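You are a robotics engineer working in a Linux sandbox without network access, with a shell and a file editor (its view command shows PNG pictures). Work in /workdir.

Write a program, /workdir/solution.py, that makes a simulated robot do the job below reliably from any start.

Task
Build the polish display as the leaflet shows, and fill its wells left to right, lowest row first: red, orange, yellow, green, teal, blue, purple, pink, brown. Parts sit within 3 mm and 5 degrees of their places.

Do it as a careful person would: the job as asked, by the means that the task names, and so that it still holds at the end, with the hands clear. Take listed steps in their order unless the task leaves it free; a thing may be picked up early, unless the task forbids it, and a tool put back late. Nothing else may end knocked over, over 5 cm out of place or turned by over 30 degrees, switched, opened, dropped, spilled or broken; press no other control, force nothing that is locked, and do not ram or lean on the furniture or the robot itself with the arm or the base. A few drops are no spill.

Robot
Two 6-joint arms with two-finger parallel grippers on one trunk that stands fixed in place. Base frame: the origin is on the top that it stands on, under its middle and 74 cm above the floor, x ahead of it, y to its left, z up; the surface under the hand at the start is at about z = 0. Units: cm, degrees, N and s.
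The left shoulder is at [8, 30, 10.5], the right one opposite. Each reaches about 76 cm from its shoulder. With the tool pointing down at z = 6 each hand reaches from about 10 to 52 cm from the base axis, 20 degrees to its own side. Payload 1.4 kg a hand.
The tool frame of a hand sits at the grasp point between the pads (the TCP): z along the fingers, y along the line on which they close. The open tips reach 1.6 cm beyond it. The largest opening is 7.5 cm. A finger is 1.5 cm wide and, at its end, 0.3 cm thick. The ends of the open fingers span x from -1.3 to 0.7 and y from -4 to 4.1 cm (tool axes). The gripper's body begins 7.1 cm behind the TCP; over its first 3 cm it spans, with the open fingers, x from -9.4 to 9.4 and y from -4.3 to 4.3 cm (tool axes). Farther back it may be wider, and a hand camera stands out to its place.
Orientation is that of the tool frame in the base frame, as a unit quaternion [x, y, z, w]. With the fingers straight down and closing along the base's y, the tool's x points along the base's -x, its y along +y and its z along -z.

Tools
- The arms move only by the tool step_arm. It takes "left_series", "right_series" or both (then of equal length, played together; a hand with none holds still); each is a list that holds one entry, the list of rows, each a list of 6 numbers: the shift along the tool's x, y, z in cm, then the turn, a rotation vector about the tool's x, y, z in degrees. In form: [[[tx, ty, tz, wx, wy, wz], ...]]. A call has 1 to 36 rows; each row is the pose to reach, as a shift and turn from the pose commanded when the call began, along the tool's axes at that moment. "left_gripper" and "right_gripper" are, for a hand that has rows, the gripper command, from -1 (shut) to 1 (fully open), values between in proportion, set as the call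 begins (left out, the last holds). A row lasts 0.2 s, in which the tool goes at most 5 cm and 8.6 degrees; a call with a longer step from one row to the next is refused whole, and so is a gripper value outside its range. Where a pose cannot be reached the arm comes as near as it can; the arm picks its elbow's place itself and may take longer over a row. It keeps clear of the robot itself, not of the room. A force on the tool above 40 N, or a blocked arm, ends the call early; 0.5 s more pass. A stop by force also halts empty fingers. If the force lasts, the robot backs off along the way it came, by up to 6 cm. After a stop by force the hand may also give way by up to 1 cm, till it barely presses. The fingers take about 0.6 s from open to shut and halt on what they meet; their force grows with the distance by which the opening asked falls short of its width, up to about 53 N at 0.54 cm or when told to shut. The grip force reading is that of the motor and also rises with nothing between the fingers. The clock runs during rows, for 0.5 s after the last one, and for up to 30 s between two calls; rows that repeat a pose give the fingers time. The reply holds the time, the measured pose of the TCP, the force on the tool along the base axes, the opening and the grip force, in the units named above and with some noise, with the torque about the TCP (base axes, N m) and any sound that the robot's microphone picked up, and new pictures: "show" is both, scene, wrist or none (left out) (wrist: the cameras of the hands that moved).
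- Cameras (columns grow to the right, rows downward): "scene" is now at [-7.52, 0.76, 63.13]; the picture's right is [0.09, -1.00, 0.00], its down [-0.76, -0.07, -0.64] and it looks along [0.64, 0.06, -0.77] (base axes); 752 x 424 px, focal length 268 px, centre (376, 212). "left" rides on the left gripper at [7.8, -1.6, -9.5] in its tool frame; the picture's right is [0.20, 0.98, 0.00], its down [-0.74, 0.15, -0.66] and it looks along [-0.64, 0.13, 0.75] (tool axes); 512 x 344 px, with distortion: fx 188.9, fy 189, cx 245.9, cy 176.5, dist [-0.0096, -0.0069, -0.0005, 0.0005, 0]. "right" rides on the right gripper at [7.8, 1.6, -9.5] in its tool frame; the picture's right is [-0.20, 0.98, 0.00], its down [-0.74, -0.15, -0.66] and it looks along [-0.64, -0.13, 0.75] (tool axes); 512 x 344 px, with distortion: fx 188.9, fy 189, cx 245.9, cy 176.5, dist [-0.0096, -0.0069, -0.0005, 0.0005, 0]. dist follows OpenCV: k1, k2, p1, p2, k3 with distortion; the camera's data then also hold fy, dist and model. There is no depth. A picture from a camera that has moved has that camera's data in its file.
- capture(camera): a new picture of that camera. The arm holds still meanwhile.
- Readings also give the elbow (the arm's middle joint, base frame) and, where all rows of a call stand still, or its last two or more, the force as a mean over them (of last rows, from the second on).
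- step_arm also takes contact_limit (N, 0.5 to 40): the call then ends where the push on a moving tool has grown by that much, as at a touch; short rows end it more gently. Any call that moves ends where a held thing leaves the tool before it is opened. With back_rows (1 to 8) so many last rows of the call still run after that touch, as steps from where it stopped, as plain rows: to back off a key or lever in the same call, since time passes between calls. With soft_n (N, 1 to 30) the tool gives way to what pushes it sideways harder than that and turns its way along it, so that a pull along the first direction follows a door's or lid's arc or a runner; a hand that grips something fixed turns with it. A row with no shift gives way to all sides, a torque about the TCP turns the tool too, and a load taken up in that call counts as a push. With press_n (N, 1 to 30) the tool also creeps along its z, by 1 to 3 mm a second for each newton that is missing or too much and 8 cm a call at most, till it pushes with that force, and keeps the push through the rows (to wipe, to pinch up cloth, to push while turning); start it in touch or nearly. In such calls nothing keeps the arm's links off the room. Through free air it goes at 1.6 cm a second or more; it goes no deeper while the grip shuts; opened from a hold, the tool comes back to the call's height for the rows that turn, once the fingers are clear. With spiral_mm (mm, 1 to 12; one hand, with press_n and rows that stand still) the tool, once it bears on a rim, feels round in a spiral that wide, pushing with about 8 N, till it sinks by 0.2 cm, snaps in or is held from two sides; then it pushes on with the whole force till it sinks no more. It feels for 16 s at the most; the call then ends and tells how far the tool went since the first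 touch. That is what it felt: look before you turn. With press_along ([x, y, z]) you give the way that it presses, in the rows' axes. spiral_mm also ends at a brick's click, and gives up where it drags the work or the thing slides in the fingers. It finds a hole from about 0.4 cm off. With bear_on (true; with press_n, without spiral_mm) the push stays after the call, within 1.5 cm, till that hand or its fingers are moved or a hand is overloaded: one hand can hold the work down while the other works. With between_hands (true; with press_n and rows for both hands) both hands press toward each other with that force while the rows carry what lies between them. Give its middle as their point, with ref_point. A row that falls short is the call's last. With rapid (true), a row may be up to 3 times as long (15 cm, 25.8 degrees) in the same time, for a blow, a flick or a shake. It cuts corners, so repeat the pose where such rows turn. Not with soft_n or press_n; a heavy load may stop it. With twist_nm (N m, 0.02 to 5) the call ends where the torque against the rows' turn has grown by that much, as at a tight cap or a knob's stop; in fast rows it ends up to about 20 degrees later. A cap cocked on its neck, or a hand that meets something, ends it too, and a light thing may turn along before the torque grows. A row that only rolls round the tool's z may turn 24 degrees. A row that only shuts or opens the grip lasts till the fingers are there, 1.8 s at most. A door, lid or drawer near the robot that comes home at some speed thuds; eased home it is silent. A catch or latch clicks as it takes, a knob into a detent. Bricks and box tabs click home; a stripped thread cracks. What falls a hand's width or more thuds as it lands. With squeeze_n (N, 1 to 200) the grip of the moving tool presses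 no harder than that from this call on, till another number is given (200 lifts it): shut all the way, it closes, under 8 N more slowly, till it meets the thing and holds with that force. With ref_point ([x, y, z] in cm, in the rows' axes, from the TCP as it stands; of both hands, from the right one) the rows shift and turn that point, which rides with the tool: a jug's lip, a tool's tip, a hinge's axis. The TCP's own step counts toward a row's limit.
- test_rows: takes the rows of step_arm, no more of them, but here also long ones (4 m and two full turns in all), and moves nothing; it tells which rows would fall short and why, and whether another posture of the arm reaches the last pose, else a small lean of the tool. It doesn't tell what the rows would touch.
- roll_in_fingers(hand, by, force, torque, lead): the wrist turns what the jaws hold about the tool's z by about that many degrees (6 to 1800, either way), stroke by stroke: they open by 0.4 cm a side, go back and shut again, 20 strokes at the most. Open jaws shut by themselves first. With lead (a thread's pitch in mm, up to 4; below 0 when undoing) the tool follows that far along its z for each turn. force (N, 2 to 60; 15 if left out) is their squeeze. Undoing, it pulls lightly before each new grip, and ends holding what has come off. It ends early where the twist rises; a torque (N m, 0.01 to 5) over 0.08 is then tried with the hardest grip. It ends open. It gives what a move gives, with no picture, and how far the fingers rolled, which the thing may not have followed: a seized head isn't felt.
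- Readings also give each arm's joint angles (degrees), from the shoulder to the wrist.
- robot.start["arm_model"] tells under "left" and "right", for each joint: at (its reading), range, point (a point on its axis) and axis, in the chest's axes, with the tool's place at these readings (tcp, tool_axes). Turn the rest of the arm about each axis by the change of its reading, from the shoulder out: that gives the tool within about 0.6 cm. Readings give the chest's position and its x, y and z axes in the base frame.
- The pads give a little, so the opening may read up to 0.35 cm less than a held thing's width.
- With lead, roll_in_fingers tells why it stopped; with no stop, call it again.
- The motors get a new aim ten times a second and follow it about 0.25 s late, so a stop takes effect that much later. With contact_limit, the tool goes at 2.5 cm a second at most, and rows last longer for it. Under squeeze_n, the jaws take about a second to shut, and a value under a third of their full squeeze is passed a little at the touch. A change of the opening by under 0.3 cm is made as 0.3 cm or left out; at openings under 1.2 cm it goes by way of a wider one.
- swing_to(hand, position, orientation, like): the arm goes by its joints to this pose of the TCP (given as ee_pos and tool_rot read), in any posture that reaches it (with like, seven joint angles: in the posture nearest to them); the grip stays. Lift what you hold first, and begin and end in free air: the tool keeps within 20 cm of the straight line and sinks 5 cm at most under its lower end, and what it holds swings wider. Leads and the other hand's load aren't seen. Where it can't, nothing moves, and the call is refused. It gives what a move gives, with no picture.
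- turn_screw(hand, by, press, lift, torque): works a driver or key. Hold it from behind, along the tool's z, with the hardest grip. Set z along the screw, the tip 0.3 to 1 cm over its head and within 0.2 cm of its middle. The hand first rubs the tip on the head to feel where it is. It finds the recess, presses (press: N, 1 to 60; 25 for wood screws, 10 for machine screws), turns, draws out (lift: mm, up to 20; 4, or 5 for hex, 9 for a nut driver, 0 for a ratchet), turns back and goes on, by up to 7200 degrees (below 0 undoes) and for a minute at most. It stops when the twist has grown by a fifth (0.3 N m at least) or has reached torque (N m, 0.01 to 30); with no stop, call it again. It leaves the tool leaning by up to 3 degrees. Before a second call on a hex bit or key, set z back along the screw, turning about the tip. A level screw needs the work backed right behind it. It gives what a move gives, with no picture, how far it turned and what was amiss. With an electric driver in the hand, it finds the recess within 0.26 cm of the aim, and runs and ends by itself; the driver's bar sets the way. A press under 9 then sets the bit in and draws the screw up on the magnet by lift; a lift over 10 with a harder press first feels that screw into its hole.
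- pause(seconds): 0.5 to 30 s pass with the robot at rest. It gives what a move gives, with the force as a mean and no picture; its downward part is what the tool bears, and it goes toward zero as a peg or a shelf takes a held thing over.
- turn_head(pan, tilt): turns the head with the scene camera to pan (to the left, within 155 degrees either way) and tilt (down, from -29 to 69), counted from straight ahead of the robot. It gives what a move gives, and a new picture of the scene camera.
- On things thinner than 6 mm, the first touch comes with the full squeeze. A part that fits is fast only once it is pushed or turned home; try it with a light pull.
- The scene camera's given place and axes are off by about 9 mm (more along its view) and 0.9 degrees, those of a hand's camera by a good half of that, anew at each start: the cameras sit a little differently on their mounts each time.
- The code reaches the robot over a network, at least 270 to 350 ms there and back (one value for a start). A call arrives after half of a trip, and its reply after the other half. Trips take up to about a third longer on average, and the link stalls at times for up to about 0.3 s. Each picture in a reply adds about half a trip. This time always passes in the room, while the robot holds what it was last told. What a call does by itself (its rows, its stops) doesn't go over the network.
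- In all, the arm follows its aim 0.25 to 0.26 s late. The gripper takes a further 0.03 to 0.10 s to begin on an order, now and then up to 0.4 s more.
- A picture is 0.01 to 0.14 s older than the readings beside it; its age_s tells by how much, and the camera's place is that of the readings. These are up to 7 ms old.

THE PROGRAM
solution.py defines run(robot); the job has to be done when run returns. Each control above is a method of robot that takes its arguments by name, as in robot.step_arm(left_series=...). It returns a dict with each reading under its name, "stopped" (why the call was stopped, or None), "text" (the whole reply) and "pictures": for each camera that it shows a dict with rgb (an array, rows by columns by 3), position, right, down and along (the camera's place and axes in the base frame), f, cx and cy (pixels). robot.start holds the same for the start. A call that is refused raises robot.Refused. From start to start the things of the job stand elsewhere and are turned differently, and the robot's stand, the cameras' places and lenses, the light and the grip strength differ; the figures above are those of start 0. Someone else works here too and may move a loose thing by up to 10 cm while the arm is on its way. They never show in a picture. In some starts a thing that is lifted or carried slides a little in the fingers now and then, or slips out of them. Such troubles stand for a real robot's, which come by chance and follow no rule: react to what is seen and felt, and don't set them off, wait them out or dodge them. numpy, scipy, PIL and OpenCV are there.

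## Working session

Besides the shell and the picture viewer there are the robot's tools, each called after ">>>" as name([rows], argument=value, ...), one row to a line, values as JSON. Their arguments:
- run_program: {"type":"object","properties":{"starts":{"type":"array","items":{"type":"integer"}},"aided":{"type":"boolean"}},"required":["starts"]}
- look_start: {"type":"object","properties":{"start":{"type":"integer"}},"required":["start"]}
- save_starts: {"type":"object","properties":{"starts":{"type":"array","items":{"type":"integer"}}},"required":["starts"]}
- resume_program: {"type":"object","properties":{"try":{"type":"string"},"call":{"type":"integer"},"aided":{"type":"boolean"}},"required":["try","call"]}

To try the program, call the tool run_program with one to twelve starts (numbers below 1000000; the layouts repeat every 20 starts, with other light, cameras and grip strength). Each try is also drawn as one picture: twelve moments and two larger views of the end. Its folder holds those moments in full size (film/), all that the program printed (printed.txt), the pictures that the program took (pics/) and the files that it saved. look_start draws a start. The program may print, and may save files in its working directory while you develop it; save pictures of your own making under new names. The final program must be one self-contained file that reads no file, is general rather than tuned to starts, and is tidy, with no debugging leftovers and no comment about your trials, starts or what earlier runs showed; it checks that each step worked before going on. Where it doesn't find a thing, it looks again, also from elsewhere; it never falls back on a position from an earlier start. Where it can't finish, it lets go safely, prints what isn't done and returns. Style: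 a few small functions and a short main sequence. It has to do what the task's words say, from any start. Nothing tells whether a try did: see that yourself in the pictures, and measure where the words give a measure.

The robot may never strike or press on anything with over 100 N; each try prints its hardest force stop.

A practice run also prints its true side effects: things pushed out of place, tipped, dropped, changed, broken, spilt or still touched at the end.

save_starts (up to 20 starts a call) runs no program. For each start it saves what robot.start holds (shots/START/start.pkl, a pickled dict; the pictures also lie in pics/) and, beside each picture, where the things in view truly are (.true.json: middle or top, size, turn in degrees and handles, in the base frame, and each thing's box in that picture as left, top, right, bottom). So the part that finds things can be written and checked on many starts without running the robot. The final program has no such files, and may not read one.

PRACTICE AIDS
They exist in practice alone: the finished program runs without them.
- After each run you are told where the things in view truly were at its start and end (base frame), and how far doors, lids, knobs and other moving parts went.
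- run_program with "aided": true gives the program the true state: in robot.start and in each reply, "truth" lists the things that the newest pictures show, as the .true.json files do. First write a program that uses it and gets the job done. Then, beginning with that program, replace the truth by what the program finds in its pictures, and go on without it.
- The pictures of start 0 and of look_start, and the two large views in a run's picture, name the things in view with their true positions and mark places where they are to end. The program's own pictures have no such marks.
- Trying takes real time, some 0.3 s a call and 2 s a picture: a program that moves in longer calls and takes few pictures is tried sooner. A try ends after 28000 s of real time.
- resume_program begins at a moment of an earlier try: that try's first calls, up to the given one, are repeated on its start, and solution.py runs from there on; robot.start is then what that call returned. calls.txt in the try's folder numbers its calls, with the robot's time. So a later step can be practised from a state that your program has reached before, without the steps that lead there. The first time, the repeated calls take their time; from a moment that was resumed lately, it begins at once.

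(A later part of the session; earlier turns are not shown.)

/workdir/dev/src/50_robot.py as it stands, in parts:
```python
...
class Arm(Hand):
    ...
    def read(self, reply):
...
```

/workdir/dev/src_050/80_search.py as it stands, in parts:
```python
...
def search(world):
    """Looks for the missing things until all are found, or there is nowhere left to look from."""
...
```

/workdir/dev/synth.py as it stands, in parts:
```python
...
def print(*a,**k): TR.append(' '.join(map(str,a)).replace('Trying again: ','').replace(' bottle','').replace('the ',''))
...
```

View /workdir/pics/a.png

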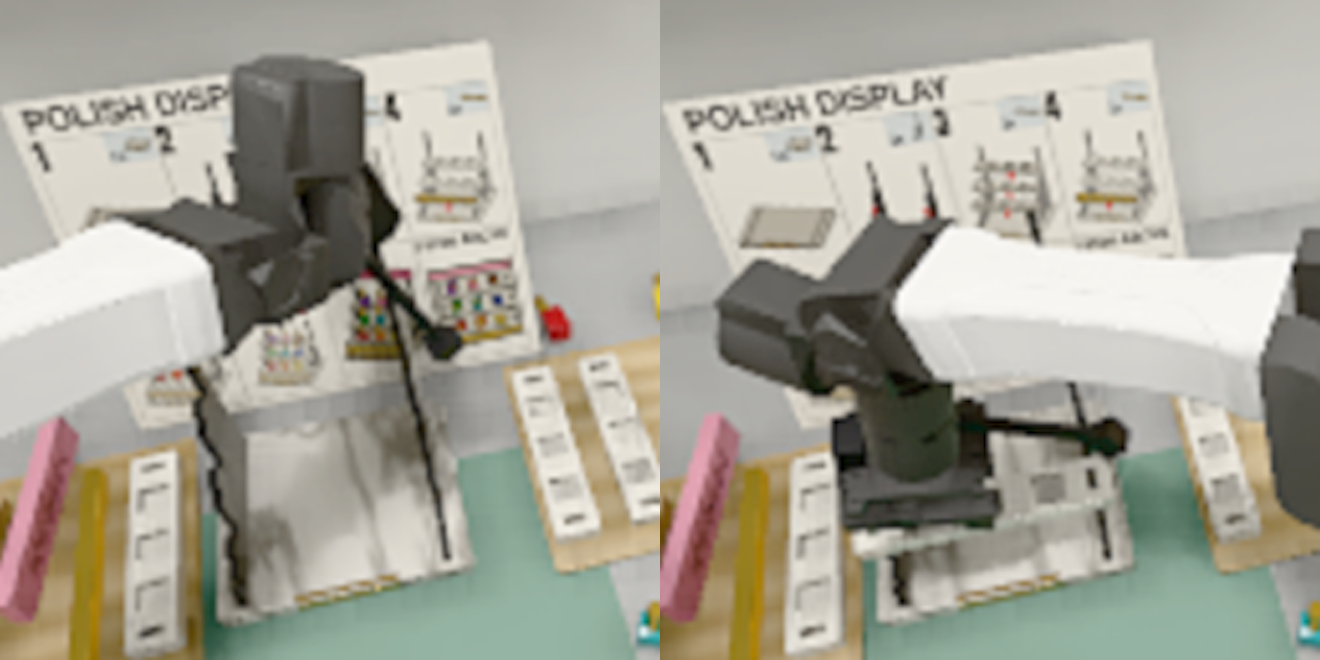

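```bash
cd /workdir; cat dev/src/80_search.py; grep -n "^\[\(7[89]\|8[0-7]\)\]" runs/055_start138/log.txt | cut -c1-200; sed -n 55,76p runs/055_start136/log.txt | cut -c1-170
```

```text
# ---------------------------------------------------------------- finding the parts

TABLE = box((2, 66), (-62, 76), 0)


class Evidence:
    """A picture in the tones of a thing, with NaN where the robot or a known thing could be taken for it."""

    def __init__(self, world, picture, thing):
        self.picture, camera = picture, picture.camera.pose()
        self.eye, self.to_camera = camera[:3, 3], inv(camera)
        pixels = np.stack(np.meshgrid(*(np.arange(1., n, 4) for n in picture.size)), -1)
        rays = unit(picture.rays(pixels)) @ camera[:3, :3].T
        ends = self.eye + rays * (self.eye[2] / np.maximum(-rays[:, 2:], .1))
        alike = [t for t in world.found() if t.kind is LEAFLETS or t.tones[0] in TONES or not (thing.tumbled or thing.tones[0] in TONES)]
        solids = np.vstack([grown(t.solids(), .2) for t in alike] + [picture.robot()])
        covered = np.concatenate([hidden(self.eye, part, solids) for part in np.array_split(ends, 10)]).reshape(pixels.shape[:2])
        mask = cv2.resize(np.where(covered, np.nan, 0), tuple(picture.size), interpolation=cv2.INTER_NEAREST).astype(np.float32)
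        mask[[0, -1]] = mask[:, [0, -1]] = np.nan
        self.images = [cv2.GaussianBlur(np.maximum(picture.tone(tone), .25), (0, 0), .8) + mask for tone in thing.tones]
        self.near_tone = cv2.dilate(np.nan_to_num(self.images[0]), np.ones((7, 7))) - (.85 if thing.tones[0] == 'white' else .6)

    def pixels(self, points):
        return self.picture.project(apply(self.to_camera, points))

    def contrast(self, poses, edges, reach):
        """For each pose of a shape, how clearly its tones end at its edges, from -1 to 1, and the share of them in view."""
        place, face1, face2, radius, tone, is_rim = edges[:, :3], edges[:, 6:9], edges[:, 9:12], edges[:, 12:13], edges[:, 13], edges[:, 14:15]
        eyes = np.einsum('nji,nj->ni', poses[:, :3, :3], self.eye - poses[:, :3, 3])
        facing1, facing2 = (eyes @ face.T - (place * face).sum(1) - norm(eyes, axis=1)[:, None] * edges[:, 15] for face in (face1, face2))
        shows = np.where(is_rim.T, facing1 > 0, facing1 * facing2 < 0)
        out = np.where(is_rim, face2, .75 * (face1 + face2))
        inner, outer = (self.picture.project(apply(self.to_camera @ poses, place + (radius + s * reach) * out)) for s in (-1, 1))
        steps = np.choose(tone.astype(int), [sample(image, inner) - sample(image, outer) for image in self.images])
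        total = shows.sum(1) + 1
        return (np.tanh(4 * np.nan_to_num(steps)) * shows).sum(1) / total, (shows & ~np.isnan(steps)).sum(1) / total


def likeliest_pose(world, views, thing, aslant):
    """How well a thing matches the evidence at best, and at which pose: level on the table, or at any slant and height near its hint."""
    kind, edges = thing.kind, thing.shape.marks
    core, taken = thing.shape.balls[:, :3].mean(0, keepdims=True), world.solids([thing], -9)
    rests = np.array(kind.rests if thing.tumbled or kind is BOTTLES else kind.rests[:1])
    yaw, top = (180, TRAY_TOP) if kind.loose else (25, 0)
    ranges = np.array([*TABLE[:2], (0, top), (-yaw, yaw), (0, 0), (0, 0), (0, len(rests))])
    if aslant:
        ranges[:3], ranges[4:6] = box(36, 36, (0, 16)) + thing.hint[:, None] * ((1,), (1,), (0,)), (-45, 45)

    def poses(guesses):
        x, y, z, about_z, about_x, about_y, rest = guesses.T
        return shift(x, y, z) @ turn(Z, about_z) @ (turn(X, about_x) @ turn(Y, about_y) if aslant else UPRIGHT) @ rests[rest.astype(int)]

    def scores(guesses, reach, count):
        some, places = edges[RANDOM.permutation(len(edges))[:count]], poses(guesses)
        clear, in_view = np.sum([view.contrast(places, some, reach) for view in views], axis=0)
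        is_free = distances(apply(places, core)[:, 0], taken).min(0) > .3 if thing.tumbled else 1
        return is_free * clear / (in_view + 1) - .02 * (3 if aslant else (guesses[:, 2] - top / 2) ** 2 + (guesses[:, 6] >= 1))

    batches = []
    for _ in range(100 if aslant else 20 * len(rests) if kind.loose else 8):
        guesses = RANDOM.uniform(*ranges.T, (20000, 7))
        cores = apply(poses(guesses), core)[:, 0]
        votes = np.sum([sample(view.near_tone, view.pixels(cores)) > 0 for view in views], axis=0)
        guesses = guesses[votes >= max(1 + aslant, (votes.max() + 1) // 2)]
        if len(guesses):
            batches.append(guesses[np.argsort(-scores(guesses, .7, 40))[:10 if kind.loose else 30]])
    if not batches:
        return -1, None
    guesses, sizes = np.vstack(batches), np.ptp(thing.shape.bounds, axis=1)
    tilts = aslant * 2 / np.hypot(sizes[[1, 0]], sizes[2]) / DEG
    scatter = np.linspace(0, 1.5, 30)[:, None] * (1, 1, .5 + aslant / 2, 2 / norm(sizes[:2]) / DEG, *tilts, 0)
    stages = (120, .7, 70), (50, .6, 120), (20, .5, 200), (8, .4, 300), (4, .4, 400)
    for keep, reach, count in [(len(guesses), 0, 200)] + [stage for stage in stages for _ in range(1 + 2 * aslant)]:
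        tries = guesses[:keep, None] + RANDOM.normal(size=(30, 7))[:30 if reach else 1] * scatter[:30 if reach else 1] * reach
        if kind is SHELVES and reach:
            tries[:, -2:] = guesses[:keep, None]
            tries[:, -2:, :3] += poses(guesses[:keep])[:, None, :3, 1] * np.array(WELL_Y[::2])[:, None]
        score = scores(tries.reshape(-1, 7), reach or .7, count).reshape(len(tries), -1)
        order = np.argsort(-score.max(1))
        guesses = tries[order, score.argmax(1)[order]]
    return score.max(), poses(guesses)[0]


def detect(world, pictures, thing):
    """Looks for a thing all over some pictures. One picture vouches for a white thing that hasn't tumbled; others need two
    from different sides."""
    views = [Evidence(world, picture, thing) for picture in pictures]
    _, T, aslant = max(((*likeliest_pose(world, views, thing, aslant), aslant) for aslant in {False, thing.tumbled}), key=lambda best: best[0])
    if T is None:
        return
    middle, witnesses = apply(T, thing.shape.middle), []
    for view in views:
        clear, in_view = np.ravel(view.contrast(T[None], thing.shape.marks, .4))
        if clear > (.5 if thing.kind is SHELVES and not thing.tumbled else .3):
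            witnesses.append(view)
    if not witnesses or thing.kind is BOTTLES and bottle_colour([view.picture for view in witnesses], T) != thing.tones[0]:
        return
    if thing.kind is SHELVES and max(view.contrast(T[None], WELL_RIMS, .3)[0][0] for view in witnesses) < .15:
        T = T @ about(thing.shape.middle, DOWN)
    thing.hint, rays = middle, unit(middle - [view.eye for view in witnesses])
    if thing.tones[0] == 'white' and not thing.tumbled or (rays @ rays.T).min() < np.cos(20 * DEG):
        camera, before = witnesses[-1].picture.camera, world.filter.save()
        thing.reset(camera, inv(camera.pose()) @ T, spread(.6, 4 + 3 * aslant))
        thing.attach(world.ground)
        if not aslant:
            loose = thing.kind.loose
            lying = thing.doubt(spread((9, 9, .5 if loose else .05), (*thing.kind.slant, 90)), shift(*middle) @ turn(Z, np.arctan2(-T[0, 1], T[1, 1]) / DEG))
            world.filter.tie(thing, world.ground, shift(z=TRAY_TOP / 2 * loose - apply(T, thing.shape.balls[:, :3])[:, 2].min()) @ T, lying)
        thing.found = max(world.fit(view.picture, thing, world.edges_in_view(view.picture, thing), thing.tones) for view in witnesses[::-1]) > SEEN
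        if not thing.found or world.clashes(thing):
            world.filter.restore(before)


def peer(arm, spot, pictures):
    """Takes a picture of a spot with a hand's camera, from above and from a new side; None if it can't get there."""
    world = arm.world
    joints = viewpoints(arm, spot, 22, 42, 8000)
    joints = joints[room_at(arm, joints, obstacles(arm), arm.opening) > 2.9]
    if arm.held or not len(joints):
        return None
    eyes = (arm.frames(joints)[6] @ CAMERA_MOUNT[arm.side])[:, :3, 3]
    rays, earlier = unit(spot - eyes), unit(spot - [picture.camera.pose()[:3, 3] for picture in pictures])
    order = np.argsort(np.maximum((rays @ earlier.T).max(1), .85) + .4 * rays[:, 2] + norm(joints - REST[arm.side], axis=1) / 1500)
    goal = joints[min(order[:30], key=lambda k: hidden(eyes[k], spot[None], arm.blinds(joints[k], 1.5))[0])]
    try:
        make_way(world.other(arm), arm.solids(goal))
        travel(arm, goal)
    except Trouble:
        return None
    world.look([arm])
    return world.pictures[arm]


def overview(world, pan):
    """Takes a picture with the head's camera."""
    world.take(world.robot.turn_head(pan=pan, tilt=55))
    world.observe()
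    return world.pictures[world.head]


def least_seen(world, pictures):
    """A free spot around the foot that shows in few of the pictures."""
    (x, y, _), things = world.foot.middle(), np.vstack([thing.solids() for thing in world.found()])
    spots = RANDOM.uniform((8, y - 55, 3), (x + 18, y + 45, 3), (150, 3))
    spots = spots[distances(spots, np.vstack([things] + [arm.solids() for arm in world.arms])).min(0) > 1]
    cameras = [picture.camera.pose() for picture in pictures]
    return spots[sum(picture.contains(apply(inv(camera), spots), 15) & ~hidden(camera[:3, 3], spots, np.vstack([things, picture.robot()]))
                     for picture, camera in zip(pictures, cameras)).argmin()]


def search_pictures(world, pictures):
    """Takes pictures from more and more places, mostly of the spots where the missing things seem to be."""
    for arm in world.arms:
        if not arm.held:
            travel(arm, REST[arm.side], min(arm.opening + 1, FULL_OPENING))
    for pan in (20, -15, 0, 40, -35):
        if len(pictures) < 2 or not world.foot.found:
            yield overview(world, pan)
    if not world.foot.found:
        raise Trouble('the foot is nowhere to be seen')
    for arm in world.arms:
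        if not arm.aligned:
            arm.aligned = True
            yield peer(arm, world.foot.middle() + 8 * arm.side * Y, pictures)
    for attempt in range(12):
        hints = [thing.hint for thing in world.things if not thing.found and thing.hint is not None]
        spot = hints[attempt % len(hints)] if hints and attempt % 3 < 2 else least_seen(world, pictures)
        near, far = world.arms[::1 if spot[1] > 0 else -1]
        yield peer(near, spot, pictures) or peer(far, spot, pictures)


def search(world):
    """Looks for the missing things until all are found, or there is nowhere left to look from."""
    pictures, count = [], len(world.filter.blocks)
    try:
        for picture in filter(None, search_pictures(world, pictures)):
            picture.camera = Frame(picture.camera, np.eye(4), spread(0, 0))
            picture.camera.attach(world.ground)
            pictures.append(picture)
            for thing in world.things:
                if not thing.found:
                    detect(world, pictures[:2] + pictures[2:][-4:], thing)
            if world.found() == world.things:
                break
    finally:
        world.filter.truncate(count)
    world.stale = False
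    for thing in world.things:
        if thing.kind.loose and thing.parent is world.ground:
            thing.loosen(spread(.2, 1))


def survey(world):
    """Learns how the hands' cameras sit, lifts the hands out of the way and finds the parts."""
    for arm in world.arms:
        world.calibrate(arm)
    for arm in world.arms:
        arm.move(shift(0, -2 * arm.side, 6) @ arm.pose() @ turn(Y, -20))
    world.surveying = True
    search(world)
    bottles = [thing for thing in world.things if thing.kind is BOTTLES]
    if not all(bottle.found for bottle in bottles):
        # One may have been taken for another.
        for bottle in bottles:
            bottle.found = False
        search(world)
    world.surveying = False


146:[78] STOP stopped in row 10 (left hand): the arm was blocked; the commanded pose is now the measured
147:[78]   !! insert the side panel slipped out of the fingers
148:[78] Trying again: the side panel slipped out of the fingers.
149:[78] search
150:[83]   see scene side 0.92 foot 0.88 shel 1.00 shel 1.00 shel 1.00 rail 0.91 red 0.98 oran 0.86 yell 0.92 gree 0.89 teal 0.71 blue 0.80 purp 0.84 pink 0.72 brow 0.65 head 0.96
151:[83]   detect-lp False 0.44 [37.   2.6 10.6] [0. 0. 1.]
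152:[83]   detect side panel hint [37.02  2.59 10.63]  2.6s
153:[84]   see scene side 0.94 foot 0.81 shel 1.00 shel 1.00 shel 1.00 rail 1.00 red 0.94 oran 0.91 yell 0.96 gree 0.84 teal 0.82 blue 0.75 purp 0.93 pink 0.87 brow 0.76 head 0.95
154:[84]   detect-lp False 0.51 [37.2  2.5 10.1] [0. 0. 1.]
155:[84]   detect-lp True 0.44 [37.1  2.5 11.4] [-0.13 -0.02  0.99]
156:[84]   detect side panel hint [37.18  2.52 10.12]  5.8s
157:[86]   see left side 0.62 foot 0.69 shel 0.99 shel 1.00 shel 1.00 red 0.87 teal 0.60
158:[86]   detect-lp False 0.49 [37.   2.7 10.8] [0. 0. 1.]
159:[86]   detect-lp True 0.39 [41.5  2.5 10.1] [-0.21  0.04  0.98]
160:[86]   detect side panel FOUND T[42.6, 1.8, 11.5] y-91 t7 d[-6.99  0.84 -1.19] t0  7.4s
161:[87]   see left side 0.72 foot 0.85 side 0.48 side 0.59 side 0.54 side 0.65 side 0.51
162:[87]   see right 
163:[87]    target side panel [  0.46 200.  ] T[42.6, 1.8, 11.5] y-91 t7 d[-6.05  0.87 -0.98] t0
164:[87]   -> misfit [0.03 0.01 0.28] [ 0.    0.02 -0.   -0.27  0.07  0.02] T[42.6, 1.8, 11.5] y-91 t7 d[-6.05  0.87 -0.98] t0 0s
165:[87]   -> confirm OK 3s
166:[87]   -> plan_pick right 4.2/15@(-0.0,0.3,2.1) 0s
167:[87] close_in right shelf 4.2/15@(-0.0,0.3,2.1)
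[12]   detect side panel FOUND T[36.3, 44.1, 11.0] y-95 t0 d[-0.29  0.25 -1.44] t0  3.5s
[12]   detect green bottle hint [ 55.38 -30.68   1.43]  3.0s
[12]   detect header FOUND -  2.0s
[15]   see right red 0.00 oran 0.72 yell 0.22 yell 0.44 yell 0.43 yell 0.48 yell 0.51 blue 0.55
[15]   detect-lp False -0.00 [ 40.6 -28.5   3.6] [0. 0. 1.]
[15]   detect-lp True 0.38 [ 36.7 -27.8   8.5] [-0.49 -0.22 -0.84]
[15]   detect yellow bottle hint [ 36.74 -27.83   8.48]  15.7s
[15]   detect green bottle FOUND T[55.6, -31.5, 1.3] y-91 t91 d[-0.62 -0.47 -0.19] t90  2.2s
[17]   see right foot 0.89 shel 0.99 shel 0.99 oran 0.79 gree 0.74 teal 0.77 purp 0.96 pink 0.56
[17]   detect-lp False -0.00 [ 43.8 -32.6   3.6] [0. 0. 1.]
[17]   detect-lp True 0.43 [ 36.8 -27.7   9.4] [-0.89  0.24  0.39]
[17]   detect yellow bottle hint [ 36.84 -27.65   9.41]  12.1s
[19]   see right shel 0.99 red 0.75 oran 0.81 gree 0.91 teal 0.78 blue 0.70 pink 0.63
[19]   detect-lp False -0.00 [ 41.7 -29.    3.6] [0. 0. 1.]
[19]   detect-lp True 0.38 [ 36.2 -27.1  10.8] [0.28 0.27 0.92]
[19]   detect yellow bottle hint [ 36.16 -27.1   10.78]  8.5s
[21]   see right foot 0.95 shel 1.00 shel 1.00 shel 0.99 red 0.76 gree 0.94 blue 0.74 purp 0.86 pink 0.80
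[21]   detect-lp False -0.00 [ 44.1 -29.8   3.6] [0. 0. 1.]
[21]   detect-lp True 0.39 [ 44.7 -31.9  -0.9] [-0.45  0.19 -0.87]
[21]   detect yellow bottle FOUND T[43.3, -30.7, 4.0] y-29 t0 d[ 0.98 -0.62 -3.53] t146  4.4s
[21]   -> plan_pick left 0.8/45@(3.6,0.0,6.3) 0s
[21] close_in left side panel 0.8/45@(3.6,0.0,6.3)
```

```bash
cd /workdir; for d in runs/0{25,26,39,40,41,48,50,51,52,53,54,55}_start*; do [ -f $d/printed.txt ] && echo "$(basename $d) $(grep -o "the [a-z ]* \(slipped\|slid in\|was not in the\)" $d/printed.txt | tr '\n' ';') $(grep -o 'seated [0-9]*' $d/printed.txt)"; done | awk '{printf "%s | ", $0} END {print ""}' | sed 's/_start/:/g; s/seated //g' | fold -w 200; cat > dev/t87.py <<'E'
import re,glob,sys,collections,numpy as np
S=collections.defaultdict(list)
for f in sorted(glob.glob('/workdir/runs/05[0-5]_*/log.txt')):
    L=open(f).read().split('\n')
    for i,l in enumerate(L):
        if 'confirm OK' in l:
            m=re.search(r'target (.*?) \[ *([\d.]+) +([\d.]+)',L[i-2])
            S[m[1].split()[-1]].append((float(m[2]),float(m[3]),f.split('/')[-2]+l.split()[0]))
for k,v in S.items():
    v.sort(); print(k,len(v),np.percentile([x[0] for x in v],[5,10,25,50,90]).round(2),v[:6])
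E
python3 dev/t87.py
```

```text
025:0  5 | 025:1  13 | 025:2  16 | 025:3  12 | 026:4  16 | 026:5   | 026:6   | 026:7  16 | 026:8  16 | 026:9  16 | 039:13  16 | 039:14 the rail slipped; 16 | 039:16  16 | 039:18  16 | 040:20  16 | 040
:21  16 | 040:23  16 | 040:25  16 | 041:26  0 | 041:30 the header slipped; 15 | 041:31 the shelf slipped; 16 | 041:32  16 | 048:26 the shelf slipped; 14 | 048:50  16 | 048:55  9 | 048:57  16 | 050:55 
 16 | 050:59  16 | 050:66  16 | 050:86  16 | 051:101  16 | 051:102  16 | 051:103  16 | 051:66  16 | 052:104  16 | 052:107  16 | 052:108  16 | 052:119  16 | 053:120  16 | 053:125 the brown bottle was n
ot in the; 16 | 053:129  16 | 053:130  16 | 054:131  16 | 054:132  16 | 054:133  16 | 054:134 the shelf slipped; 16 | 055:135 the brown bottle was not in the; 16 | 055:136  8 | 055:137  16 | 055:138 t
he side panel slipped; 2 | 
panel 48 [0.78 0.79 0.82 0.84 0.88] [(0.46, 200.0, '055_start138[87]'), (0.69, 373.0, '055_start137[66]'), (0.78, 319.0, '051_start103[67]'), (0.78, 355.0, '051_start102[75]'), (0.79, 308.0, '052_start107[69]'), (0.79, 382.0, '050_start59[64]')]
shelf 69 [0.75 0.8  0.83 0.89 0.93] [(0.72, 405.0, '055_start137[141]'), (0.73, 399.0, '054_start131[168]'), (0.73, 417.0, '053_start125[150]'), (0.75, 335.0, '053_start130[162]'), (0.75, 407.0, '055_start136[177]'), (0.77, 410.0, '054_start134[204]')]
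rail 23 [0.8  0.84 0.86 0.89 0.93] [(0.71, 206.0, '053_start130[187]'), (0.8, 264.0, '050_start59[171]'), (0.84, 234.0, '052_start119[169]'), (0.84, 242.0, '054_start133[220]'), (0.85, 218.0, '055_start137[171]'), (0.85, 224.0, '050_start86[182]')]
bottle 200 [0.63 0.67 0.72 0.75 0.81] [(0.57, 87.0, '055_start135[297]'), (0.58, 140.0, '054_start132[430]'), (0.61, 146.0, '053_start125[398]'), (0.61, 147.0, '051_start66[414]'), (0.62, 125.0, '055_start135[374]'), (0.62, 133.0, '051_start66[479]')]
header 22 [0.87 0.87 0.88 0.9  0.92] [(0.86, 253.0, '054_start132[505]'), (0.87, 190.0, '053_start120[444]'), (0.87, 202.0, '053_start130[491]'), (0.88, 200.0, '052_start107[480]'), (0.88, 200.0, '052_start108[505]'), (0.88, 268.0, '051_start66[524]')]
```

```bash
cd /workdir; cat dev/x_drop.py; cat /tmp/cfg.py; cat dev/dump.py; cat dev/x_resume.py; cat dev/state.py; cat dev/src/25_kinds.py
```

```text
# ---- dev only: lets things fall on purpose, to practise the recovery.  needs CHANCE={kind:p}, MODES
DR=np.random.default_rng(); PLAN={}
def mode_of(t):
    if t not in PLAN: PLAN[t]=DR.choice(list(MODES),p=np.array(list(MODES.values()))/sum(MODES.values())) if DR.random()<CHANCE.get(t.kind,0) else None
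    return PLAN[t]
def drop(arm,mode):
    t=arm.held
    if not t or mode_of(t)!=mode: return
    PLAN[t]=None; say('DROP',mode,t.name,apply(inv(arm.world.foot.pose()),t.middle()).round(1),'low %.1f'%t.lowest(),loud=True)
    arm.world.robot.step_arm(**{arm.name+'_series':[[[0.]*6]*4],arm.name+'_gripper':min(1,2*(arm.opening+1.6)/7.5-1)}); arm.set_opening(0)
_pick=pick
def pick(thing,arm,grip):
    _pick(thing,arm,grip); drop(arm,'lift')
    if mode_of(thing)=='air':
        w=arm.world; n=10000; T=shift(*DR.uniform((16,-25,8),(42,35,20),(n,3)).T); T[:,:3,:3]=Rotation.random(n).as_matrix(); T=T[T[:,2,2]<-.4]; q=arm.solve(T); q=q[arm.joint_room(q)>8]
        q=q[room_at(arm,q,obstacles(arm),arm.opening,load_of(arm))>2.9]; low=apply(arm.frames(q)[6]@thing.local,thing.shape.balls[:,:3])[...,2].min(1); q=q[low<10]
        if len(q): travel(arm,q[0]); drop(arm,'air')
_watch=watch
def watch(arm,thing,place,keep): drop(arm.world.other(arm),'hover'); _watch(arm,thing,place,keep)
_work_in=work_in
def work_in(arm,seat,way): drop(arm,'close'); return _work_in(arm,seat,way)
_install=install
def install(world,things,seat):
    try: _install(world,things,seat)
    except Trouble as e:
        print('FAILED',things[0].name,e)
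        if things[0].kind in (PANELS,SHELVES): raise
        things[0].found=True
CHANCE={SHELVES:.35,RAILS:1,HEADERS:1,BOTTLES:.45}; MODES=dict(lift=1,air=3,hover=4,close=1)
# dump.py RUN CALL -> /workdir/state.pkl
exec(open('/workdir/dev/rp.py').read())
for w,n,t,r in replay(sys.argv[1],0,int(sys.argv[2])): pass
pickle.dump(get_state(w),open('/workdir/state_%s_%s.pkl'%(sys.argv[1],sys.argv[2]),'wb')); print([(t.name,t.seat is not None) for t in w.things if t.kind.loose and t.seat is None],[a.held and a.held.name for a in w.arms])
# ---- dev only: start from a dumped state
def resumed(robot,path):
    w=World(robot); steps=list_steps(w); set_state(w,pickle.load(open(path,'rb'))); w.surveying=False
    for things,seat in steps:
        for t in things:
            if t.seat is not None and np.allclose(t.seat,seat): t.seat=seat
    for a in w.arms: a.read(robot.start); a.command=a.reading; a.free_moves=0; a.pressing=False
    snapshot(); w.look(w.arms); return w,steps
# ---- dev only: restoring a World from a snapshot (needs src)
import pickle
KINDS=dict(LEAFLETS=LEAFLETS,FEET=FEET,PANELS=PANELS,SHELVES=SHELVES,RAILS=RAILS,HEADERS=HEADERS,BOTTLES=BOTTLES)
def objs(w): return [w,w.ground,w.neck,w.head,w.filter,w.robot]+[x for a in w.arms for x in (a,a.stand,a.mount,a.camera)]+w.things
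def enc_(w,x):
    for i,o in enumerate(objs(w)):
        if o is x: return ('@obj',i)
    for n,k in KINDS.items():
        if x is k: return ('@kind',n)
        if x is k.shape: return ('@shape',n)
    if isinstance(x,Picture): return None
    if isinstance(x,dict): return {a:enc_(w,b) for a,b in x.items() if a not in ('pictures','blocks','lens')}
    if isinstance(x,(list,tuple)): return type(x)(enc_(w,b) for b in x)
    return x.copy() if isinstance(x,(np.ndarray,np.void)) else x
def dec(w,x):
    if isinstance(x,tuple) and len(x)==2 and isinstance(x[0],str) and x[0][:1]=='@':
        return objs(w)[x[1]] if x[0]=='@obj' else KINDS[x[1]] if x[0]=='@kind' else KINDS[x[1]].shape
    if isinstance(x,dict): return {a:dec(w,b) for a,b in x.items() if a!='lens'}
    if isinstance(x,(list,tuple)): return type(x)(dec(w,b) for b in x)
    return x.copy() if isinstance(x,np.ndarray) else x
def get_state(w): return [enc_(w,vars(o)) if o is not w.robot else None for o in objs(w)]
def set_state(w,S):
    D=[dec(w,s) for s in S]
    for o,d in zip(objs(w),D):
        if d is not None: vars(o).update(d)
# ---------------------------------------------------------------- how each kind of part is held and put in

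# The tool's pose in the part, the width between the pads, the gap beside each pad on the way there, whether the pads
# lie on flat faces, and the cost of the grip for carrying the part and for putting it in.
GRIP = np.dtype([('pose', float, (4, 4)), ('width', float), ('gap', float), ('flat', bool), ('carrying', float), ('inserting', float)])
FINGER_GAP, TIGHT_GAP, RELEASE_GAP = .7, .4, .35
PAD = np.array([(x, 0, z) for z in np.arange(-1.1, 1.5, .25) for x in np.arange(z - 2.05, .6, .25)])


def hand_bodies(tool, opening, side):
    """The parts of a hand with their poses."""
    return [(FINGERS[s], tool @ shift(y=s * opening / 2)) for s in (1, -1)] + [(PALM, tool), (CAMERA_BODY[side], tool)]


def pinches(boxes, axis, width, spots, depths, flat=True):
    """Grips from all round a closing axis, with the finger tips some depth beyond a spot (x, y, z, cost of inserting)."""
    across = pose(Rotation.align_vectors([axis], [Y])[0].as_matrix(), 0)
    rows = []
    for spot, depth, roll, angle in itertools.product(spots, depths, (0, 180), range(0, 360, 15)):
        T = shift(*spot[:3]) @ across @ turn(Y, angle) @ turn(Z, roll) @ shift(z=depth - 1.55)
        pad = apply(T, PAD)
        area = .0625 * np.any([((pad > b[:, 0]) & (pad < b[:, 1])).all(1) for b in boxes], axis=0).sum()
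        if area > 1.3:
            weakness = 3 / area + (0 if flat else .5)
            rows.append((T, width, FINGER_GAP, flat, weakness + .05 * norm(spot[:2]), weakness + spot[3] + 3 * (1 + T[2, 2])))
    return np.array(rows, GRIP)


def keyed(lead, keys):
    """A way into a seat through keys: a shift, tilts about x and y at the leading point, and a turn about z."""
    x, y, z, about_x, about_y, about_z = np.transpose(keys)
    return shift(x, y, z) @ turn(Z, about_z) @ about(lead, turn(X, about_x) @ turn(Y, about_y))


def panel_ways():
    """A rear corner dips into the slot and is pushed to its side and its end; then the panel is righted."""
    return [keyed((9.2, -.4 * s, 0), [
        (-.5, .35 * s, 2.7, 7 * s, 4, 0), (-.5, .35 * s, .9, 7 * s, 4, 0), (-.5, -s, .7, 7 * s, 4, 0), (-.5, 0, .2, 0, 4, 0),
        (.6, 0, .2, 0, 4, 0), (.5, 0, -.2, 0, -.5, 0), (0, 0, -.4, 0, 0, 0)]) for s in (1, -1)]


def plate_ways(tab, inset, tilt, end):
    """Tilted, the plate lands on the tabs' front edges and is swept sideways till they catch; it is pushed back
    against them, with a waggle that brings both ends home, and levelled."""
    return [keyed((-tab / 2, 0, 0), [
        (-inset, 0, 2.8, 0, -tilt, 0), (-inset, 0, 1.05, 0, -tilt, 0), (-inset, .6, 1, 0, -tilt, 0), (-inset, -.6, .9, 0, -tilt, 0),
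        (-inset, .4, .8, 0, -tilt, 0), (-inset, 0, .8, 0, -tilt, 0), (.5, 0, .7, 0, -tilt, .7), (.5, 0, .6, 0, -tilt, -.7),
        (.4, 0, .4, 0, -2, 0), (0, 0, end, 0, -1.5, 0)])]


def header_ways():
    """The posts sway, so the ends go in one by one: the first dips over its tab and is pushed against the tab's corner;
    then the second is led round over its tab till it drops."""
    return [keyed((-.4, 9.2 * s, 0), np.array([
        (-.3, .3, 2.6, -12, -12, 0), (-.3, .45, .8, -12, -12, 0), (.5, -1.1, .6, -12, -12, 0), (.4, -.7, .4, -5, 0, 0),
        (-.2, .2, 0, -4.5, 0, -1.3), (-.25, 1.4, 0, -4.5, -3, -1.6), (-.3, 1.4, 0, -.6, -3, -2), (.3, 1.4, 0, -.6, -3, 2),
        (.2, -.6, 0, -.6, -3, 1.4), (-.2, -.6, 0, -.6, -3, -1.4), (0, .3, 0, -.6, 0, 0), (0, .2, -.3, .6, 0, 0)]) * (1, s, 1, s, 1, s))
        for s in (1, -1)]


def bottle_ways():
    """Tilted, a corner dips into the well and is pushed into the well's corner; then the bottle is righted and
    turned to and fro till it sinks."""
    return [keyed((1.3 * a, 1.3 * b, 0), [
        (-.35 * a, -.35 * b, 2.3, -7 * b, 7 * a, 0), (-.35 * a, -.35 * b, .6, -7 * b, 7 * a, 0), (.4 * a, .6 * b, .4, -7 * b, 7 * a, 0),
        (.4 * a, .6 * b, .2, 0, 0, 0), (0, 0, 0, 0, 0, 0), (0, 0, -.1, 0, 0, 6), (0, 0, -.2, 0, 0, -6), (0, 0, -.2, 0, 0, 0)])
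        for a in (1, -1) for b in (1, -1)]


class Kind:
    """A kind of part: the turns that leave it the same, the ways it can lie and how far it may slant from them, its
    grips, its ways into a seat, and the room that the hand needs there."""

    def __init__(self, shape, turns, rests, slant, grips=(), ways=(), room=.1):
        self.shape, self.slant, self.room, self.loose = shape, slant, room, bool(grips)
        self.ways = np.array([way @ turn(Z, 360 * k / turns) for way in ways for k in range(turns)])
        self.span = 360 / turns
        # The keys that the part truly reaches; at the others it is stopped short.
        self.stops = [k for k, key in enumerate(ways[0]) if k == 1 or not key[:2, 3].any()] if ways else []
        self.rests = [shift(z=-apply(T, shape.balls[:, :3])[:, 2].min()) @ T @ shift(*-shape.middle * (1, 1, 0)) for T in rests]
        self.grips = np.concatenate(grips) if grips else None


def bar_grips(shape, depths, costs):
    """Grips across and over a bar; costs are those of inserting it from places along it."""
    (_, width), _, (_, height) = shape.bounds
    spots = [(0, y, height / 2, cost) for place, cost in costs.items() for y in {place, -place}]
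    return [pinches(shape.boxes, X, 2 * width, spots, depths), pinches(shape.boxes, Z, height, spots, (.25, .55))]


UPRIGHT = np.eye(4)
ROLLED = [UPRIGHT, turn(Y, 90), turn(Y, -90), turn(Y, 180)]
LEAFLETS = Kind(LEAFLET, 1, [turn(Y, -60)], (1, 3))
FEET = Kind(FOOT, 1, [UPRIGHT], (.2, .2))
PANELS = Kind(PANEL, 1, [UPRIGHT, turn(X, 90), turn(X, -90)], (1.5, .5),
              [pinches(PANEL_BOXES, Y, .8, [(3.6, 0, 6.3, 0), (5, 0, 7.5, .5), (-4.5, 0, 1.8, np.inf), (8.4, 0, 14, np.inf)], (1.55,)),
               pinches(PANEL_BOXES, X, 1.6, [(8.4, 0, 12.8, np.inf), (8.4, 0, 14.5, np.inf)], (.25, .55))], panel_ways())
SHELVES = Kind(SHELF, 2, ROLLED, (1.2, 4), bar_grips(SHELF, (.25, .45), {0: 0, 2.6: 1, 6.5: np.inf}), plate_ways(2, .5, 8, -.2))
RAILS = Kind(RAIL, 2, ROLLED, (1.2, 4), bar_grips(RAIL, (.25, .5), {0: 0, 2.6: 1, 6.5: np.inf}), plate_ways(.8, .3, 14, .3), -.45)
HEADERS = Kind(HEADER, 2, ROLLED, (1.2, 4), bar_grips(HEADER, (.25, 1.), {0: 0, 2.6: .5, 5: 1.5, 7.5: 3}), header_ways())
BOTTLES = Kind(BOTTLE, 4, [UPRIGHT, turn(Y, 90)], (.7, .7),
               [pinches([BOTTLE_BODY], axis, 2.6, [(0, 0, 2.4, 0), (0, 0, 1.5, .5)], (0, .4, .9)) for axis in (X, Y)]
               + [pinches([BOTTLE_CAP], axis, 1.4, [(0, 0, 4.9, 1.5)], (.8, 1.3), False) for axis in turn(Z, np.arange(0, 180, 22.5))[:, :3, 0]]
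               + [pinches([box(1.4, 1.4, (0, 6.4))], Z, 6.4, [(0, 0, 3.2, np.inf)], (.5, .8))],
               bottle_ways())
# The rolls about its length that a bar's outline doesn't tell apart; only the holes in its underside do.
LIKE_ROLLS = {RAILS: (0, 90, -90, 180), HEADERS: (0, 180)}
```

```bash
cd /workdir; cat dev/src/65_grips.py; sed -n 55,126p dev/src/20_shapes.py
```

```text
# ---------------------------------------------------------------- choosing grips

APPROACH = shift(z=-np.array([0, .9, 1.8, 2.7, 3.5, 4.7, 6, 7.5, 9]))  # the way between a grip and its stand-off
# The stages of a handover: how far back the taking hand is and the gap beside its pads, and the same for the giving hand.
HANDOVER = [(back, FINGER_GAP, 0, 0) for back in (9, 4.5, 2, 0)] + [(0, 0, 0, 0)] + [(0, 0, back, FINGER_GAP) for back in (0, 2, 4.5)]


def within_reach(arm, series, needed):
    """Series of tool poses, each cut short, after the needed ones, where the arm reaches no farther."""
    for k in range(needed, series.shape[-3]):
        reached = arm.joint_room(arm.solve(series[..., k, :, :])) > 5
        series[..., k, :, :] = np.where(reached[..., None, None], series[..., k, :, :], series[..., k - 1, :, :])
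    return series


def approach(arm, tools, needed=5):
    return within_reach(arm, tools[..., None, :, :] @ APPROACH, needed)


def lift(arm, tools, heights=(2.6, 4)):
    """Poses above the tools; close to the arm's base they also lie farther out, away from the upper arm."""
    out = (tools - arm.stand.pose())[..., None, :3, 3] * (1, 1, 0)
    steps = np.array(heights)[:, None] * (Z + .5 * unit(out) * (norm(out, axis=-1, keepdims=True) < 12))
    return within_reach(arm, shift(*np.moveaxis(steps, -1, 0)) @ tools[..., None, :, :], 1)


def strain(arm, tools, openings, solids, least=.15, degrees=3.):
    """The cost of candidates, each a series of tool poses; infinite where one is out of reach or has too little room."""
    joints = arm.solve(tools)
    openings, slack = np.broadcast_to(openings, joints.shape[:2]), arm.joint_room(joints).min(1)
    room = np.where(slack > degrees, 1.5, -9.)
    for k in range(tools.shape[1]):
        ok = room > least
        if ok.any():
            room[ok] = np.minimum(room[ok], room_at(arm, joints[ok, k], solids, openings[ok, k], enough=1.5))
    twist = ((joints[:, 0, 4:] / 80) ** 2).sum(1)
    return np.where(room > least, .6 / np.maximum(room - least + .3, .3) + 8 / np.maximum(slack, 3) + twist, np.inf)


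def picking_costs(arm, thing, grips, gap):
    tools, openings = thing.pose() @ grips['pose'], grips['width'] + 2 * gap
    way = approach(arm, tools)
    cost = strain(arm, way, openings[:, None], obstacles(arm, floor=min(TRAY_TOP, thing.lowest()) + .1), gap - .55)
    ok = cost < np.inf
    cost[ok] += strain(arm, lift(arm, tools[ok]), grips['width'][ok, None], obstacles(arm, [thing]), gap - .55) / 4
    # Better a long approach, and fingers that stay above the trays.
    cost -= 3 * clearance(hand_bodies(tools, openings, arm.side), planes(corners(box(400, 400, (-9, TRAY_TOP))))[None], .4)
    return cost + 3 - .2 * norm(way[:, -1, :3, 3] - tools[:, :3, 3], axis=1) + grips['carrying']


def inserting_costs(arm, thing, grips, seat, allowance=0.):
    """The cost of putting a thing on its seat, for each grip and each of its ways in."""
    own = clearance(hand_bodies(grips['pose'], grips['width'] + 2 * RELEASE_GAP, arm.side), thing.shape.planes)
    ways = arm.world.foot.pose() @ seat @ thing.kind.ways
    cost = np.full((len(grips), len(ways)), np.inf)
    grip, way = np.nonzero(np.tile((own > .15 - allowance) & (grips['inserting'] < np.inf), (len(ways), 1)).T)
    for k in range(ways.shape[1]):
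        reached = arm.joint_room(arm.solve(ways[way, k] @ grips['pose'][grip])) > 3 - 10 * allowance
        grip, way = grip[reached], way[reached]
    keys = ways[way] @ grips['pose'][grip, None]
    retreat = approach(arm, keys[:, -1], 3 if thing.kind is SHELVES else 5)
    tools = np.concatenate([retreat, keys[:, thing.kind.stops], lift(arm, keys[:, 0], (0, 1.5))], 1)
    widths = grips['width'][grip, None] + 2 * RELEASE_GAP * (np.arange(tools.shape[1]) < len(APPROACH))
    cost[grip, way] = strain(arm, tools, widths, obstacles(arm, [thing]), thing.kind.room - allowance, 3 - 10 * allowance)
    if thing.kind is HEADERS:
        # The arm is stiffer at the end near its wrist, so that end should dip first.
        cost[grip, way] += .3 * ((keys[:, 1] - keys[:, -1]) @ inv(TOOL))[:, 2, 3]
    return cost + grips['inserting'][:, None]


def find_handover(giver, held, thing, costs):
    """Where the giver, with the grip held, can pass a thing to the other hand in one of the cheapest of its grips.
    Gives the giver's joint angles and the other hand's grip."""
    world, taker = giver.world, giver.world.other(giver)
    order = np.argsort(costs)[:min(300, np.isfinite(costs).sum())]
    grips, costs, room = thing.kind.grips[order], costs[order], 1.5
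    for back, gap, retreat, release in HANDOVER if len(order) else ():
        bodies = hand_bodies(held['pose'] @ shift(z=-retreat), held['width'] + 2 * release, giver.side)
        solids = np.vstack([body.planes @ inv(T) for body, T in bodies] + [thing.shape.planes] * (gap > 0))
        room = np.minimum(room, clearance(hand_bodies(grips['pose'] @ shift(z=-back), grips['width'] + 2 * gap, taker.side), solids, 1.5))
    fits = room > (.2 if giver.held else .35)
    if not np.any(fits) or not len(order):
        return None
    grips, costs = grips[fits][:60], (costs + .6 / np.maximum(room, .1))[fits][:60]
    tools = shift(*RANDOM.uniform((16, -14, 12), (40, 14, 34), (5000, 3)).T)
    tools[:, :3, :3] = Rotation.from_quat(RANDOM.normal(size=(5000, 4))).as_matrix()
    tools = tools[giver.joint_room(giver.solve(tools)) > 8][:500]
    places = tools @ inv(held['pose'])
    slack = np.minimum(taker.joint_room(taker.solve(places[:, None] @ grips['pose'])), giver.joint_room(giver.solve(tools))[:, None])
    total = np.where(slack > 8, costs + 10 / np.maximum(slack, 8) + .04 * tools[:, 2:3, 3], np.inf)
    total[clearance([(thing.shape, places)], world.solids([thing])) < 2.9] = np.inf
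    best = np.argsort(total, axis=None)[:min(400, np.isfinite(total).sum())]
    where, which = np.unravel_index(best, total.shape)
    takes, widths = places[where, None] @ grips['pose'][which, None] @ APPROACH, grips['width'][which, None] + 2 * FINGER_GAP
    free = strain(giver, tools[where, None] @ APPROACH[::4], held['width'] + 2 * FINGER_GAP, world.solids([thing]), 1.4)
    free += strain(taker, takes, widths, world.solids([thing]), 1.4)
    for k in np.flatnonzero(free < np.inf)[:40]:
        joints = giver.solve(tools[where[k]])
        if strain(taker, takes[k:k + 1], widths[k], giver.solids(joints, held['width']), .3)[0] < np.inf:
            return joints, grips[which[k]]
    return None


def plan_handover(giver, held, thing, inserting, twice=True):
    """A handover after which the thing can be put in, or else can be handed back so that it can."""
    taker = giver.world.other(giver)
    plan = find_handover(giver, held, thing, inserting[taker])
    for _ in range(6 if twice and not plan else 0):
        via = find_handover(giver, held, thing, thing.kind.grips['carrying'] + RANDOM.uniform(0, 4, len(thing.kind.grips)))
        if via and find_handover(taker, via[1], thing, inserting[giver]):
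            return via
    return plan


def inserting_table(world, thing, seat):
    return {arm: inserting_costs(arm, thing, thing.kind.grips, seat).min(1) for arm in world.arms}


def plan_pick(world, thing, seat, gap=FINGER_GAP):
    """The arm and the grip with which to pick a thing up, where it can the same that put it in; None if no grip fits."""
    grips, inserting = thing.kind.grips.copy(), inserting_table(world, thing, seat)
    picking = np.array([picking_costs(arm, thing, grips, gap) for arm in world.arms])
    grips['gap'] = gap
    picking += RANDOM.uniform(0, .05 + thing.misses, picking.shape)
    total = picking + [inserting[arm] for arm in world.arms]
    if total.min() < np.inf:
        side, index = np.unravel_index(total.argmin(), total.shape)
        return world.arms[side], grips[index]
    best = np.argsort(picking, axis=None)[:np.isfinite(picking).sum()]
    for twice, candidates in ((False, best[:150]), (True, best[:30:3])):
        for side, index in zip(*np.unravel_index(candidates, picking.shape)):
            if plan_handover(world.arms[side], grips[index], thing, inserting, twice):
                return world.arms[side], grips[index]
    return None


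def find_blocker(world, thing, seat, gap):
    """A loose bottle that has to go before a grip fits a thing; None if there is none."""
    bottles = [other for other in world.found() if other.kind is BOTTLES and other.seat is None and other is not thing]
    before, blocker = world.filter.save(), None
    for bottle in sorted(bottles, key=lambda other: norm(other.middle() - thing.middle()))[:5]:
        bottle.local = NOWHERE
        if plan_pick(world, thing, seat, gap):
            blocker = bottle
            break
    world.filter.restore(before)
    return blocker


    for out, reach, along, half in ((X, length / 2, Y, width / 2), (Y, width / 2, X, length / 2)):
        for s in (-1, 1):
            middle, run = (x, y, z) + s * reach * out, (half - inset) * along
            rows.append(edge(middle - run, middle + run, face, -s * out if hole else s * out, rim=1, step=step))
    return np.vstack(rows)


def cylinder(radius, low, high, tone):
    """The outline of an upright cylinder and of its top."""
    rows = [edge((0, 0, low), (0, 0, high), a, b, radius, tone) for a, b in ((X, Y), (Y, -X), (-X, -Y), (-Y, X))]
    for out in turn(Z, np.arange(0, 360, 20))[:, :3, 0]:
        rows.append([np.r_[radius * out + high * Z, np.cross(Z, out), Z, out, 0, tone, 0, 0]])
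    return np.vstack(rows)


class Shape:
    """Boxes, the edges by which they are found, and further edges by which they can be followed."""

    def __init__(self, boxes, marks, others=()):
        self.boxes, self.marks, self.edges = np.array(boxes), np.vstack(marks), np.vstack([*marks, *others])
        self.planes = np.array([planes(corners(b)) for b in boxes])
        self.balls = np.pad(skin(boxes), ((0, 0), (0, 1)))
        self.bounds = np.c_[self.boxes[..., 0].min(0), self.boxes[..., 1].max(0)]
        self.middle = self.bounds.mean(1)


SLOT_Y, SLOT_FLOOR, FOOT_TOP, TRAY_TOP = 8.8, .5, 1.8, .8
WELL_FLOOR, SHELF_TOP, BOTTLE_SHOULDER = .6, 1.6, 3.4
WELL_Y = (5.2, 0., -5.2)
# The steps of a panel from front to back: their ends and height, and the middle, length and top of the tab on each.
STEPS = ((-9.2, -7.4, 2.1, -8.4, .8, 3.4), (-7.4, -2.4, 3.5, -4.9, 2., 4.8), (-2.4, 2.6, 7., .1, 2., 8.3),
         (2.6, 7.6, 10.5, 5.1, 2., 11.8), (7.6, 9.2, 18.8, 8.4, .8, 20.1))
PANEL_BOXES = [b for front, back, height, x, length, top in STEPS for b in (
    box((front, back), .8, (0, height)), box((x - length / 2, x + length / 2), .8, (height, top)))]
BOTTLE_BODY, BOTTLE_CAP = box(2.6, 2.6, (0, BOTTLE_SHOULDER)), box(1.4, 1.4, (BOTTLE_SHOULDER, 6.4))
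BOTTLE_CORE = skin([box(1.6, 1.6, (.6, 2.8))])
POLE, RACK = box((-9, 2.5), 7, (0, 70)), box(21, 5.6, (-1, 1.8))
WALLS = box((35, 99), 300, 200), box(300, (57, 99), 200)  # behind and to the left of the foot's middle

FOOT = Shape([box(20, 22, (0, FOOT_TOP))],
             [rim(0, 0, 20, 22, FOOT_TOP, False, .6, .8), edge((-9.24, -4.5, FOOT_TOP), (-9.24, 4.5, FOOT_TOP), Z, -X, rim=1, step=.6)]
             + [rim(0, y, 18.44, .84, FOOT_TOP, True, step=.4) for y in (-SLOT_Y, SLOT_Y)])
LEAFLET = Shape([box(30, 43, (-.4, 0))], [rim(0, 0, 30, 43, 0, False, .6, 1.)])
PANEL = Shape(PANEL_BOXES, [outline(PANEL_BOXES, gloss=.25)])
WELL_RIMS = np.vstack([rim(0, y, 2.68, 2.68, SHELF_TOP, True, step=.4) for y in WELL_Y])
SHELF_RIMS = [[rim(0, 0, 4.2, 20.6, z, False, .3, .5, face)] + [rim(0, y, 2.06, .86, z, True, face=face) for y in (-SLOT_Y, SLOT_Y)]
              for z, face in ((SHELF_TOP, Z), (0, -Z))]
SHELF = Shape([box(4.2, 20.6, (0, SHELF_TOP))], [*SHELF_RIMS[0], WELL_RIMS], SHELF_RIMS[1])
RAIL = Shape([box(1.6, 20.6, (0, 1.8))], [outline([box(1.6, 20.6, (0, 1.8))], .08, .1)])
HEADER = Shape([box(1.6, 20.6, (0, 3.6))], [outline([box(1.6, 20.6, (0, 3.6))], .08, .3)])
BOTTLE = Shape([BOTTLE_BODY, BOTTLE_CAP], [outline([BOTTLE_BODY], .33, .36, .2), cylinder(.7, BOTTLE_SHOULDER + .3, 6.4, 1)])

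# The finger on the tool's +y side, with its inner face at y = 0: its sections from tip to root, each as z, the
# far and the near x, and the inner and the outer y; and the line that its camera sees around it.
FINGER_SECTIONS = np.array([(1.55, -.6, .6, 0, .27), (-1.2, -3.3, .6, 0, .75), (-5, -8, .7, .3, 2.4), (-7.1, -9.4, .7, .3, 2.4)])
FINGER_LINE = np.array([(-3.27, .1, -1.5), (-.6, 0, 1.55), (.6, 0, 1.52), (.6, .27, 1.52), (.6, .75, -1.17), (.6, 2, -4.2)])
FULL_OPENING = 7.5


def finger_edges(opening):
    """The outline of both fingers, in the form that seen_edges() gives."""
    inward = ((1, 1, -1), (0, 1, -1), -Z, -Y, -Y)
    rows = np.vstack([edge(a, b, way, (0, 1, 0), step=.2)[:, :11] for a, b, way in zip(FINGER_LINE, FINGER_LINE[1:], inward)])
    rows[:, 1] += opening / 2
    return np.vstack([rows, rows * np.r_[np.tile((1, -1, 1), 3), 1, 1]])


class Body:
    """A moving part of the robot: solids that hide and block, and balls (middle, radius) that may bump."""

    def __init__(self, solids, balls):
        self.planes, self.balls = np.array([planes(points) for points in solids]), np.array(balls, float)
```

```bash
cd /workdir; grep -c "blocked" runs/05[0-5]_*/log.txt | grep -v ":0"; grep -h -B2 "blocked" runs/05[0-4]_*/log.txt runs/055_start13[567]/log.txt | grep -v " see \|target" | cut -c1-120 | head -20; cat > dev/t88.py <<'E'
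import re,glob,sys,collections,numpy as np
S=collections.defaultdict(list)
for f in sorted(glob.glob('/workdir/runs/05[0-9]_*/log.txt')):
    L=open(f).read().split('\n'); on=False
    for i,l in enumerate(L):
        if '] hand_over' in l: on=True; seq=[]; at=l.split()[0]
        elif on and '  target' in l:
            m=re.search(r'target (.*?) \[ *([\d.]+) +([\d.]+)',l); seq.append((float(m[2]),int(float(m[3])))); k=m[1].split()[-1]
        elif on and ('-> close_in' in l or '!! ' in l):
            on=False
            if seq: S[k].append((min(s for s,c in seq[:2]),[s for s,c in seq],f.split('/')[-2][2:].replace('_start',':')+at,'!!' in l))
for k,v in S.items():
    v.sort(); print(k,len(v)); [print('   ',x[1:]) for x in [y for y in v if ':136' not in y[2]][:5]]
E
python3 dev/t88.py
```

```text
runs/055_start138/log.txt:8
header 22
    ([0.83, 0.66, 0.74], '3:130[458]', False)
    ([0.68, 0.75, 0.76], '4:132[475]', False)
    ([0.7, 0.76, 0.79], '5:137[449]', False)
    ([0.73, 0.82, 0.85], '3:125[475]', False)
    ([0.74, 0.76, 0.82], '1:103[437]', False)
bottle 45
    ([0.54, 0.54, 0.49], '1:66[440]', False)
    ([0.64, 0.59, 0.6], '2:108[233]', False)
    ([0.6, 0.61, 0.62], '0:59[344]', False)
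    ([0.65, 0.62, 0.52], '3:120[331]', False)
    ([0.75, 0.62, 0.68], '2:108[371]', False)
shelf 5
    ([0.0, 0.0, 0.0, 0.0], '5:138[163]', False)
    ([0.73, 0.75, 0.68, 0.66], '4:134[160]', False)
    ([0.86, 0.74, 0.55, 0.56], '5:138[177]', False)
    ([0.91, 0.75, 0.66], '4:134[174]', False)
    ([0.78, 0.78, 0.77], '5:138[152]', False)
```

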